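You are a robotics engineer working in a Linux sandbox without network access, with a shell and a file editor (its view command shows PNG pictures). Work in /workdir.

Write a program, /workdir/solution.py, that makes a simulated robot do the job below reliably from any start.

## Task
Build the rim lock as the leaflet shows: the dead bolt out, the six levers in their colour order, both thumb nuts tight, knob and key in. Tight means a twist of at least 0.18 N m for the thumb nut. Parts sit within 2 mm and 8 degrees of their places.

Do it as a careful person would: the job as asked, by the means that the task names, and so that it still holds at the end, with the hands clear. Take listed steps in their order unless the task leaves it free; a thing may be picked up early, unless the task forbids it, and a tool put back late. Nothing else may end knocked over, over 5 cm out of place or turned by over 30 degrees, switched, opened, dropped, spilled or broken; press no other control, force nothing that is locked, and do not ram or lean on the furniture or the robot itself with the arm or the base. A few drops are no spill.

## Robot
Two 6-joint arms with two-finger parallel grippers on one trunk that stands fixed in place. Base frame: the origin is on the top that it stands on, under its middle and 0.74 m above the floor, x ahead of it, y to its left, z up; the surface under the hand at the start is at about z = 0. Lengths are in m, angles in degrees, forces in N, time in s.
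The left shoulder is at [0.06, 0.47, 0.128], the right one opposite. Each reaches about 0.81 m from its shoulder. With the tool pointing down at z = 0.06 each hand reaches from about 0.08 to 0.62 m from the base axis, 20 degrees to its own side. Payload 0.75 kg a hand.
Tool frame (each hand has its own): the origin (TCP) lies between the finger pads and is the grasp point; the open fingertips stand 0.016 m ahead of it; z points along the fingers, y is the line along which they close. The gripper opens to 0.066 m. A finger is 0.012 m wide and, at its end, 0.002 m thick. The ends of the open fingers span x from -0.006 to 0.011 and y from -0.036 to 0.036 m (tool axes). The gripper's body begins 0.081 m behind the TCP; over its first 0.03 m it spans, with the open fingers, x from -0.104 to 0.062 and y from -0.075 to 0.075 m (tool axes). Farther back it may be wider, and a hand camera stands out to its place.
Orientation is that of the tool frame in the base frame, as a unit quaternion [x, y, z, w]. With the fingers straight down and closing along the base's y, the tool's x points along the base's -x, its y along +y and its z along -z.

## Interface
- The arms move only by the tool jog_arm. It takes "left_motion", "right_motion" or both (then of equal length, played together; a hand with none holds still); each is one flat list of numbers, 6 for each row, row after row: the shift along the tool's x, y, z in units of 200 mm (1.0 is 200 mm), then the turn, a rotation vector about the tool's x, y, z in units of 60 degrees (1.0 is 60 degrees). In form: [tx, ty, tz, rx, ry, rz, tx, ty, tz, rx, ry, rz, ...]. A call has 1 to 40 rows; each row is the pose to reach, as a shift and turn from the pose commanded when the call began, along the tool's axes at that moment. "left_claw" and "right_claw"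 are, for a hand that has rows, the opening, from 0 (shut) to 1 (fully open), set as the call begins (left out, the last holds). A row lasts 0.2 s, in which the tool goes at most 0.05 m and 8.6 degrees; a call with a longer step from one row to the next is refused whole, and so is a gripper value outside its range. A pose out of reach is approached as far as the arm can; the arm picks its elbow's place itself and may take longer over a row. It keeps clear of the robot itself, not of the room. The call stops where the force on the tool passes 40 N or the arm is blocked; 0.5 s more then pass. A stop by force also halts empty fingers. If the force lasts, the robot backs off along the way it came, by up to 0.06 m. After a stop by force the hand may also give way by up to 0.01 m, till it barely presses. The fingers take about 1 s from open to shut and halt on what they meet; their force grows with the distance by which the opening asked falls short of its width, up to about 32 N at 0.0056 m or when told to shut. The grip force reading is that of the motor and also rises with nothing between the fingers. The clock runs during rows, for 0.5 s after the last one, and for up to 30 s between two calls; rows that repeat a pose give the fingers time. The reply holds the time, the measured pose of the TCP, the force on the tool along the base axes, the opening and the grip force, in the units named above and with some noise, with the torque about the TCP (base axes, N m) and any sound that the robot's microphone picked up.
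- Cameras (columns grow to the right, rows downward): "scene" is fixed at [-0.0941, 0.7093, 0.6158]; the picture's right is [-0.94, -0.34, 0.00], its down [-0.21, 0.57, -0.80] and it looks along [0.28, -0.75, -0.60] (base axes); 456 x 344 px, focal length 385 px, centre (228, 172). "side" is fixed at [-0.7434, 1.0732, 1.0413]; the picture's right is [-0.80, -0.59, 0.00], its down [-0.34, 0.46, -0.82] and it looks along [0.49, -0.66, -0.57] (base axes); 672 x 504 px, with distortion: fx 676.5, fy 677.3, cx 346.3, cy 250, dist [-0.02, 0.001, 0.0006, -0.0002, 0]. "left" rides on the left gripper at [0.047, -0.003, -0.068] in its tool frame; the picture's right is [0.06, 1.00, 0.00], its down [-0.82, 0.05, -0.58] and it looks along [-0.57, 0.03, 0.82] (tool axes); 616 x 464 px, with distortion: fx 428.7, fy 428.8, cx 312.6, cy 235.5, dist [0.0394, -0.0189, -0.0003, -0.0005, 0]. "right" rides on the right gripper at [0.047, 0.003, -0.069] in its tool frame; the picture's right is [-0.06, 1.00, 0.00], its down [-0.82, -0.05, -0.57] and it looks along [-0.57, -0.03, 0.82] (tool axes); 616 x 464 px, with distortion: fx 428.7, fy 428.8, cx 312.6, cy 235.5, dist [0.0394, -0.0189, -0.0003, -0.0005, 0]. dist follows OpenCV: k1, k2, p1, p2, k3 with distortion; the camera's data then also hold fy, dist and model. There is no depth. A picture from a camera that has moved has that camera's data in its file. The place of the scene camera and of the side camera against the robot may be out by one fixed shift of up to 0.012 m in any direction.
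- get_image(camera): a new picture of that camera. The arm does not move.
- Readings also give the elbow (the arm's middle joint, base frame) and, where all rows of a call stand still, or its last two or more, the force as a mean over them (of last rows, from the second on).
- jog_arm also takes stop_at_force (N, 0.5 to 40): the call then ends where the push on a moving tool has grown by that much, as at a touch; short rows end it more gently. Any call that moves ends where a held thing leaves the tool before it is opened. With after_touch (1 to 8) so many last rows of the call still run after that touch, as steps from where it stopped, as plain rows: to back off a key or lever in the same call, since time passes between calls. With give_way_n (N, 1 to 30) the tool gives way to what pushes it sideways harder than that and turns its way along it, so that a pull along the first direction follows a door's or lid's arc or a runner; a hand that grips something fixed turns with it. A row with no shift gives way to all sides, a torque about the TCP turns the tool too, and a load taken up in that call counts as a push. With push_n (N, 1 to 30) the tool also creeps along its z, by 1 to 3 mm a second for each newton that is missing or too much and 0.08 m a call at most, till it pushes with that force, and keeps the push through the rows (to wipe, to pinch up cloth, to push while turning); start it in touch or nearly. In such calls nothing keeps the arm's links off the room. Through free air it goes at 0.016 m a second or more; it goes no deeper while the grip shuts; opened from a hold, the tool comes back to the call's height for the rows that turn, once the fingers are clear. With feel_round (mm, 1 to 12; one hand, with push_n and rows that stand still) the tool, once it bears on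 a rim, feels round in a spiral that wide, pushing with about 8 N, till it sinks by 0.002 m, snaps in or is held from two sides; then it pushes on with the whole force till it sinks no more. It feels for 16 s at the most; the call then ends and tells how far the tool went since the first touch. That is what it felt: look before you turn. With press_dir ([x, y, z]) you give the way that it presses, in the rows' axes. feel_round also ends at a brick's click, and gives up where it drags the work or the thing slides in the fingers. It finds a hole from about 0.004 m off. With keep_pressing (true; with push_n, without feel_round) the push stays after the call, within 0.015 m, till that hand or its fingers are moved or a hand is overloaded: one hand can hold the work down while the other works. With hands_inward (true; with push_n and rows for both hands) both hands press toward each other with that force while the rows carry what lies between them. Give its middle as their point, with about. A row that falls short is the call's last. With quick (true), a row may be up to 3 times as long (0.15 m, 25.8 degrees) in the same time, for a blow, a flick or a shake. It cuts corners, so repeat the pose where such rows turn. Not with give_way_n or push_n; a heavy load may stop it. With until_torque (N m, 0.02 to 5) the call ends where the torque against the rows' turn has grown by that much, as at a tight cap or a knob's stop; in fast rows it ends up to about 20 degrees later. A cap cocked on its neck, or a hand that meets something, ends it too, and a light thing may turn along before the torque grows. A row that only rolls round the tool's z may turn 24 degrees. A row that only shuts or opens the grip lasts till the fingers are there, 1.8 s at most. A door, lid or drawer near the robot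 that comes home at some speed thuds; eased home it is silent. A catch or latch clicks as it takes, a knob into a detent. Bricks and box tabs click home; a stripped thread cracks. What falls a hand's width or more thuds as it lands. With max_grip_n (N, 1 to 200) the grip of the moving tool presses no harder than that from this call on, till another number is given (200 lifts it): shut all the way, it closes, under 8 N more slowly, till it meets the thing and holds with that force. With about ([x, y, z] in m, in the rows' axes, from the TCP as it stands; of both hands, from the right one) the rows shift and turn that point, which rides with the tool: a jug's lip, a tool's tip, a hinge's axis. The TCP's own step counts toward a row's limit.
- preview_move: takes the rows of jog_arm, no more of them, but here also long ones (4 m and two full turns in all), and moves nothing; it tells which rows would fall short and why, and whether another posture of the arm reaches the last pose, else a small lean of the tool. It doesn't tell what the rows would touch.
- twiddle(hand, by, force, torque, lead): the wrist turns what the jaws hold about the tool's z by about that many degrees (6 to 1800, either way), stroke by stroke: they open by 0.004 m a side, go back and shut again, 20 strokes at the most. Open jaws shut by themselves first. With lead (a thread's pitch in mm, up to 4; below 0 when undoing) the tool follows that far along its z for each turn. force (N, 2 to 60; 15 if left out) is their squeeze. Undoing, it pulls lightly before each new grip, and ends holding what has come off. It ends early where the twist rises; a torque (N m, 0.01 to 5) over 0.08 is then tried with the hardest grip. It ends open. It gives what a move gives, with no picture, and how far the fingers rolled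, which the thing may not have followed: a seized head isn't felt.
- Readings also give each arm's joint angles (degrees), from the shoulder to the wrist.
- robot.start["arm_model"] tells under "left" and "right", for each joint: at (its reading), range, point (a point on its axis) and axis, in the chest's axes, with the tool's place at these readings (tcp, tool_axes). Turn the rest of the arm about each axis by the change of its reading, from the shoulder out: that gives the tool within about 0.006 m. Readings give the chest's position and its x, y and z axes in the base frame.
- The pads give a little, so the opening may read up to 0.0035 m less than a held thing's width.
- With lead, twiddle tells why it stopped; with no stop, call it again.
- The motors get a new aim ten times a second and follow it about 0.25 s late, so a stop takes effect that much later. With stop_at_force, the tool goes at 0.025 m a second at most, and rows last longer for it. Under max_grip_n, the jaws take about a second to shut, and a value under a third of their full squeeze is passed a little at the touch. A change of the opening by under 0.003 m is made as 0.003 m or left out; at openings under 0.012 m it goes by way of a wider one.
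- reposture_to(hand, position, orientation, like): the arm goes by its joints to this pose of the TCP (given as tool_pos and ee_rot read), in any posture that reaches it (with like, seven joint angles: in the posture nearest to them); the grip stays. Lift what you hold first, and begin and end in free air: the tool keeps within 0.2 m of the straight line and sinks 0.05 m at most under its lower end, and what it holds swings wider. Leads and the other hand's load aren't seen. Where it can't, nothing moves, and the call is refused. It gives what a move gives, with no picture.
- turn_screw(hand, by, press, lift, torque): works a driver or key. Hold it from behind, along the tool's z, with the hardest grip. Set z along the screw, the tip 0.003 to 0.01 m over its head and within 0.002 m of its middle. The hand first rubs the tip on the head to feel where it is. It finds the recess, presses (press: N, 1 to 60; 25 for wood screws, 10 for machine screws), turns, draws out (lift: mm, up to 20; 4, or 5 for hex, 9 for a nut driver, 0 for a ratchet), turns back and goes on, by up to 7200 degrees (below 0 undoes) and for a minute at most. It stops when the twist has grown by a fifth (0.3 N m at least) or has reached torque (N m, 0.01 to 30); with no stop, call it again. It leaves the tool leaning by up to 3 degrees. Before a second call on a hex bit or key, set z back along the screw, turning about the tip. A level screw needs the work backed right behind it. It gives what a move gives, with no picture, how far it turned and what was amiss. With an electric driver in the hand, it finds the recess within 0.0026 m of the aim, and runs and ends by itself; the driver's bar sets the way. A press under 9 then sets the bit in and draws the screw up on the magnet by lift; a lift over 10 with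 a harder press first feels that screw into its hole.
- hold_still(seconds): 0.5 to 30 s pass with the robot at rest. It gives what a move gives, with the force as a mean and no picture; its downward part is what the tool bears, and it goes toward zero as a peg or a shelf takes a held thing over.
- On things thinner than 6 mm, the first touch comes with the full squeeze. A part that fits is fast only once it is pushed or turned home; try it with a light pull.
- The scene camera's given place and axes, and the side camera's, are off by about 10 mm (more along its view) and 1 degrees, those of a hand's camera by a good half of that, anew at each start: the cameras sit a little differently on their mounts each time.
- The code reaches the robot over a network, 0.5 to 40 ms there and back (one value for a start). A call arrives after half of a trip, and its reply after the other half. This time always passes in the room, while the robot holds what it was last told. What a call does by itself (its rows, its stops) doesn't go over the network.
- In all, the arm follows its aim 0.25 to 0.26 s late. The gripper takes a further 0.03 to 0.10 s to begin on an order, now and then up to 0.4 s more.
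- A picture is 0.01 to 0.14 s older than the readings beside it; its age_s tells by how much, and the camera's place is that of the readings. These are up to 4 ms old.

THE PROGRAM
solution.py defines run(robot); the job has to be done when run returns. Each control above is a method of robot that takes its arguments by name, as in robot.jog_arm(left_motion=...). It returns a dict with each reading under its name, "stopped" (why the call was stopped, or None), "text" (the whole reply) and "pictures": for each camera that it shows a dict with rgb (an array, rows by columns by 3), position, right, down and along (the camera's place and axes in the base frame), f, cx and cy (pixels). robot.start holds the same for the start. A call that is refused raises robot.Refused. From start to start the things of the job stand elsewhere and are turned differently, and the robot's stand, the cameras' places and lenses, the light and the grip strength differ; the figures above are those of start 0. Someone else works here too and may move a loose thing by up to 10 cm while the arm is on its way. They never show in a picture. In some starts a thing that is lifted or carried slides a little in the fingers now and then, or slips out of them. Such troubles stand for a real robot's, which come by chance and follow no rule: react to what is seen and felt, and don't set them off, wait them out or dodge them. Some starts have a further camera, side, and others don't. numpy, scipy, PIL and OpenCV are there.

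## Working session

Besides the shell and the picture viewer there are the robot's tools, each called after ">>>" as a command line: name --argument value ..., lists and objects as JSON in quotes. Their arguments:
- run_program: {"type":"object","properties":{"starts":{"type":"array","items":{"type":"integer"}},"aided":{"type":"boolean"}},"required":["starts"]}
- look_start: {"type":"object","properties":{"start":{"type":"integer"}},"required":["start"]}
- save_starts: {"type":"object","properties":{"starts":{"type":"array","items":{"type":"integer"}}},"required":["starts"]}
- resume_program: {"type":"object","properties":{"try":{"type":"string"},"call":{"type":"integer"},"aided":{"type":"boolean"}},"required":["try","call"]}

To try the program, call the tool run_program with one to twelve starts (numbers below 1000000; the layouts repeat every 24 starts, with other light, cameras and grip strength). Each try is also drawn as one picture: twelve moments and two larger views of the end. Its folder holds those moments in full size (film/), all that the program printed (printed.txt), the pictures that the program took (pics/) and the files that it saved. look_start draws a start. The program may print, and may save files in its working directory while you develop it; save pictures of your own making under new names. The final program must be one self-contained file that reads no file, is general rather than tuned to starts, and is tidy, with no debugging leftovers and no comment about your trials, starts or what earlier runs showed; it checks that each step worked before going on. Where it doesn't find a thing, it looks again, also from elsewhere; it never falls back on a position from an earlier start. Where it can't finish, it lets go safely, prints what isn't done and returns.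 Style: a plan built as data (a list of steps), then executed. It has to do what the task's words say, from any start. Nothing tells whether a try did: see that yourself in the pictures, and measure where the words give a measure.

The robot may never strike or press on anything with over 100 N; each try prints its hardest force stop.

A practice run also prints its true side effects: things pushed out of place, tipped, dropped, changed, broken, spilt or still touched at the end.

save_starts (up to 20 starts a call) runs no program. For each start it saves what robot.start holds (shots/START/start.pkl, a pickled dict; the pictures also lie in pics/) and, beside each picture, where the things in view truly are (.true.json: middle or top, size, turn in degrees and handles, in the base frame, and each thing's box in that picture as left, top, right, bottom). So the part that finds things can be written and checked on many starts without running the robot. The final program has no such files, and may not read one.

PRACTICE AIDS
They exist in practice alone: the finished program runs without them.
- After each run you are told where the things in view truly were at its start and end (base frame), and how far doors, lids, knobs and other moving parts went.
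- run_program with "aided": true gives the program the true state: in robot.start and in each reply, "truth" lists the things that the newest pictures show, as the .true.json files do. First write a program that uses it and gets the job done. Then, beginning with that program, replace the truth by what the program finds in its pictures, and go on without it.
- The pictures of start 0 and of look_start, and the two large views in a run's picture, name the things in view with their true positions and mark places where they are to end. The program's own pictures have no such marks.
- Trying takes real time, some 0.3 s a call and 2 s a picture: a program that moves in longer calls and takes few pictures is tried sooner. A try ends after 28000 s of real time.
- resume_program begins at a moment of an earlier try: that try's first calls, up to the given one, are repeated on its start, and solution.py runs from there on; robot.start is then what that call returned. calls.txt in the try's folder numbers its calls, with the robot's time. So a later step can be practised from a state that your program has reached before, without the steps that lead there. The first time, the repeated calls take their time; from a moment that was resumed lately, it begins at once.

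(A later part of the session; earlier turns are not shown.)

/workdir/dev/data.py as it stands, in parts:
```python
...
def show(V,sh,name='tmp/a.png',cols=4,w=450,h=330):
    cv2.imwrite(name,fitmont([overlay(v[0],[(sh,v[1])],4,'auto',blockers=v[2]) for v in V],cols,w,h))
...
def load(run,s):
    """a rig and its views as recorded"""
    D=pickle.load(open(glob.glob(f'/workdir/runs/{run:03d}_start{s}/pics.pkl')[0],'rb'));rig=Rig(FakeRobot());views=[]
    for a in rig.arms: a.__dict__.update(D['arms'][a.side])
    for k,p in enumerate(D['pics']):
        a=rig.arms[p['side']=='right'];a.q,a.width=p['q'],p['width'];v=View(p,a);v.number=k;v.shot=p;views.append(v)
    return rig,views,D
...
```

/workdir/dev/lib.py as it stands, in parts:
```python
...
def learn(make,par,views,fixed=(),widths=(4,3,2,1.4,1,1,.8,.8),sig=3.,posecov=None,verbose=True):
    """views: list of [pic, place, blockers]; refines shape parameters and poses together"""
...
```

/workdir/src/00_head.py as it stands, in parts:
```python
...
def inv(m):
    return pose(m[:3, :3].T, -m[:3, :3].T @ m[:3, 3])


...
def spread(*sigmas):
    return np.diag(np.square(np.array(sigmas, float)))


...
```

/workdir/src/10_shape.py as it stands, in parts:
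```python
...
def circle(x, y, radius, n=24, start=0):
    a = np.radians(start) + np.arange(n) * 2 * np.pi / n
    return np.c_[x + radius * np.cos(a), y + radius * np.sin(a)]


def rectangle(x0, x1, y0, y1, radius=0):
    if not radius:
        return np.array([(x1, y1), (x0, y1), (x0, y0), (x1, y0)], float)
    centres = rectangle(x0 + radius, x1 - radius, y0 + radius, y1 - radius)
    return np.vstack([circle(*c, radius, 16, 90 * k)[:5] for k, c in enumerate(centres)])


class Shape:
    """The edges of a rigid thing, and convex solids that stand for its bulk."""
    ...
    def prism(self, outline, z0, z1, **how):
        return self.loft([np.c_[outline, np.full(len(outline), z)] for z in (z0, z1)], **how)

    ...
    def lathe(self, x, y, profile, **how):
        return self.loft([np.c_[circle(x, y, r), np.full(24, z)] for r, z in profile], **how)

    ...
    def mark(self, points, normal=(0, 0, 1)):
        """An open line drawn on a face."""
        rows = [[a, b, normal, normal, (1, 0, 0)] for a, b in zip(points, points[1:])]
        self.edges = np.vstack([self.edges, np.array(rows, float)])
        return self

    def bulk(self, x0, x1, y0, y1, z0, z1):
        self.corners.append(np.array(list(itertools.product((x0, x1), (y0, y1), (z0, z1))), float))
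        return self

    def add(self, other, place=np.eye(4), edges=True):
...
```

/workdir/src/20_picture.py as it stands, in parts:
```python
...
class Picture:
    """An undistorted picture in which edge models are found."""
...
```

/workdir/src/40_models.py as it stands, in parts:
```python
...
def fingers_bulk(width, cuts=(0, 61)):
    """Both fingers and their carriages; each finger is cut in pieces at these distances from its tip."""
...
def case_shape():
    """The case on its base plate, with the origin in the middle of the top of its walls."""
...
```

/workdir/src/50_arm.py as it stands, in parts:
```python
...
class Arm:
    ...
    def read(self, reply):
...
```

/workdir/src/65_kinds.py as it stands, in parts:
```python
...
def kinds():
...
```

```bash
cd /workdir && cat > tmp/m12.py <<'EOF'
exec(open('/workdir/dev/data.py').read())
K=kinds();case=case_shape()
def cover(p):
    top=p['t'];arc=circle(p['kx'],p['ky'],p['kr'],18,-60)[:16]
    s=Shape().prism(rectangle(p['x0'],p['x1'],p['y0'],p['y1'],3.5),top-.05,top,solid=False).bulk(-61,61,-45,45,0,top)
    for hole in(np.vstack([arc,[(p['kx']-p['kw'],p['ke']),(p['kx']+p['kw'],p['ke'])]]),): s.mark(np.c_[np.vstack([hole,hole[:1]]),np.full(len(hole)+1,top)])
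    s.lathe(p['bx'],p['by'],[(p['br'],top),(p['br'],p['bh']-p['ch']),(p['br']-p['ch'],p['bh'])])
    return s.lathe(p['bx'],p['by'],[(p['hr'],p['bh']-1),(p['hr2'],p['bh'])],hole=True)
make=lambda p:Shape().add(case).add(cover(p))
par=dict(t=2.5,kx=-1.95,ky=-30.1,kr=3.92,kw=1.9,ke=-42.65,x0=-62,x1=62,y0=-46.2,y1=46.2,bx=8,by=28,br=14,bh=15,ch=1,hr=5,hr2=6.27)
for run,idx in(('019',[35,39,40,41,42,43,48,49,50,52,53,55,57,59,63,64]),('020',[3,4,5,7,9]),):
    D=pickle.load(open(glob.glob(f'runs/{run}*/pics.pkl')[0],'rb'));V=[]
    for k in idx:
        p=D['pics'][k];pic=Picture(p);P=dict(p['places']);b=inv(p['cam'])
        bl=[(fingers_bulk(round(p['width'],1)),inv(p['Y']),1.5)]+[(K[n].shape,b@M,2.5) for n,M in p['places'] if n in('thumb nut','key','knob') and M is not None and not(p['held'] and p['held'][0]==n and np.linalg.norm(M[:2,3]-P['case'][:2,3])>80)]
        if p['held']: bl.append((K[p['held'][0]].shape,inv(p['Y'])@p['held'][1],2))
        V.append([pic,b@P['case'],bl])
    q=learn(make,par,V,posecov=spread(.8,.8,.8,.3,.3,.3))
    if run=='019': show([V[i] for i in(0,3,7,11,13,15)],make(q),cols=3,w=500,h=375)
print([ (t['name'],t['size'],t['foot_top_z']) for p in pickle.load(open('runs/019_start0/pics.pkl','rb'))['pics'][59:60]+pickle.load(open('runs/019_start0/pics.pkl','rb'))['pics'][54:55]+pickle.load(open('runs/019_start0/pics.pkl','rb'))['pics'][64:] for t in p['truth']])
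EOF
python3 tmp/m12.py
```

```text
t=2.47 kx=-3.14 ky=-29.96 kr=3.88 kw=1.80 ke=-42.50 x0=-63.00 x1=61.10 y0=-46.28 y1=45.79 bx=6.60 by=27.66 br=13.95 bh=15.26 ch=0.92 hr=5.00(±3.0) hr2=6.15
scores [0.58 0.47 0.54 0.54 0.35 0.33 0.54 0.69 0.54 0.5  0.37 0.57 0.57 0.64 0.68 0.61]
t=0.73 kx=-4.01 ky=-29.27 kr=4.08 kw=1.89 ke=-42.04 x0=-65.56(±0.4) x1=61.65 y0=-45.73 y1=47.46(±0.3) bx=8.00(±3.0) by=28.00(±3.0) br=14.00(±3.0) bh=15.00(±3.0) ch=1.00(±3.0) hr=5.00(±3.0) hr2=6.27(±3.0)
scores [0.39 0.48 0.66 0.57 0.62]
[('dead bolt', [0.12, 0.022, 0.022], [0.02, 0.042]), ('red-marked lever', [0.077, 0.029, 0.002], [0.02, 0.023]), ('white-marked lever', [0.077, 0.029, 0.002], [0.02, 0.023]), ('blue-marked lever', [0.077, 0.029, 0.002], [0.02, 0.023]), ('black-marked lever', [0.077, 0.029, 0.002], [0.02, 0.023]), ('green-marked lever', [0.077, 0.029, 0.002], [0.02, 0.023]), ('purple-marked lever', [0.077, 0.029, 0.002], [0.02, 0.023]), ('key bush', [0.014, 0.014, 0.009], [0.012, 0.021]), ('latch bolt', [0.089, 0.026, 0.018], [0.02, 0.038]), ('knob follower', [0.024, 0.016, 0.024], [0.008, 0.033]), ('latch spring', [0.009, 0.009, 0.03], [0.012, 0.021]), ('rim lock cover', [0.124, 0.092, 0.015], [0.034, 0.049]), ('door knob', [0.039, 0.04, 0.068], [0.0, 0.068]), ('pipe key', [0.007, 0.027, 0.06], [0.019, 0.08]), ('thumb nut', [0.026, 0.026, 0.013], [0.036, 0.049]), ('thumb nut', [0.026, 0.026, 0.013], [0.039, 0.052]), ('dead bolt', [0.12, 0.022, 0.022], [0.02, 0.042]), ('red-marked lever', [0.077, 0.029, 0.002], [0.02, 0.023]), ('white-marked lever', [0.077, 0.029, 0.002], [0.02, 0.023]), ('blue-marked lever', [0.077, 0.029, 0.002], [0.02, 0.023]), ('black-marked lever', [0.077, 0.029, 0.002], [0.02, 0.023]), ('green-marked lever', [0.077, 0.029, 0.002], [0.02, 0.023]), ('purple-marked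 lever', [0.077, 0.029, 0.002], [0.02, 0.023]), ('packing washer', [0.016, 0.016, 0.003], [0.02, 0.023]), ('key bush', [0.014, 0.014, 0.009], [0.012, 0.021]), ('latch bolt', [0.089, 0.026, 0.018], [0.02, 0.038]), ('knob follower', [0.024, 0.016, 0.024], [0.008, 0.033]), ('latch spring', [0.009, 0.009, 0.03], [0.012, 0.021]), ('rim lock cover', [0.124, 0.092, 0.015], [0.034, 0.049]), ('door knob', [0.039, 0.04, 0.068], [0.0, 0.068]), ('pipe key', [0.007, 0.027, 0.06], [0.012, 0.072]), ('thumb nut', [0.026, 0.026, 0.013], [0.036, 0.049]), ('dead bolt', [0.12, 0.022, 0.022], [0.02, 0.042]), ('red-marked lever', [0.077, 0.029, 0.002], [0.02, 0.023]), ('white-marked lever', [0.077, 0.029, 0.002], [0.02, 0.023]), ('blue-marked lever', [0.077, 0.029, 0.002], [0.02, 0.023]), ('black-marked lever', [0.077, 0.029, 0.002], [0.02, 0.023]), ('green-marked lever', [0.077, 0.029, 0.002], [0.02, 0.023]), ('purple-marked lever', [0.077, 0.029, 0.002], [0.02, 0.023]), ('key bush', [0.014, 0.014, 0.009], [0.012, 0.021]), ('latch bolt', [0.089, 0.026, 0.018], [0.02, 0.038]), ('knob follower', [0.024, 0.016, 0.024], [0.008, 0.033]), ('latch spring', [0.009, 0.009, 0.03], [0.012, 0.021]), ('rim lock cover', [0.124, 0.092, 0.015], [0.034, 0.049]), ('door knob', [0.039, 0.04, 0.068], [0.014, 0.082]), ('pipe key', [0.007, 0.027, 0.06], [0.019, 0.08]), ('thumb nut', [0.026, 0.026, 0.013], [0.036, 0.049]), ('thumb nut', [0.026, 0.026, 0.013], [0.039, 0.052])]
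```

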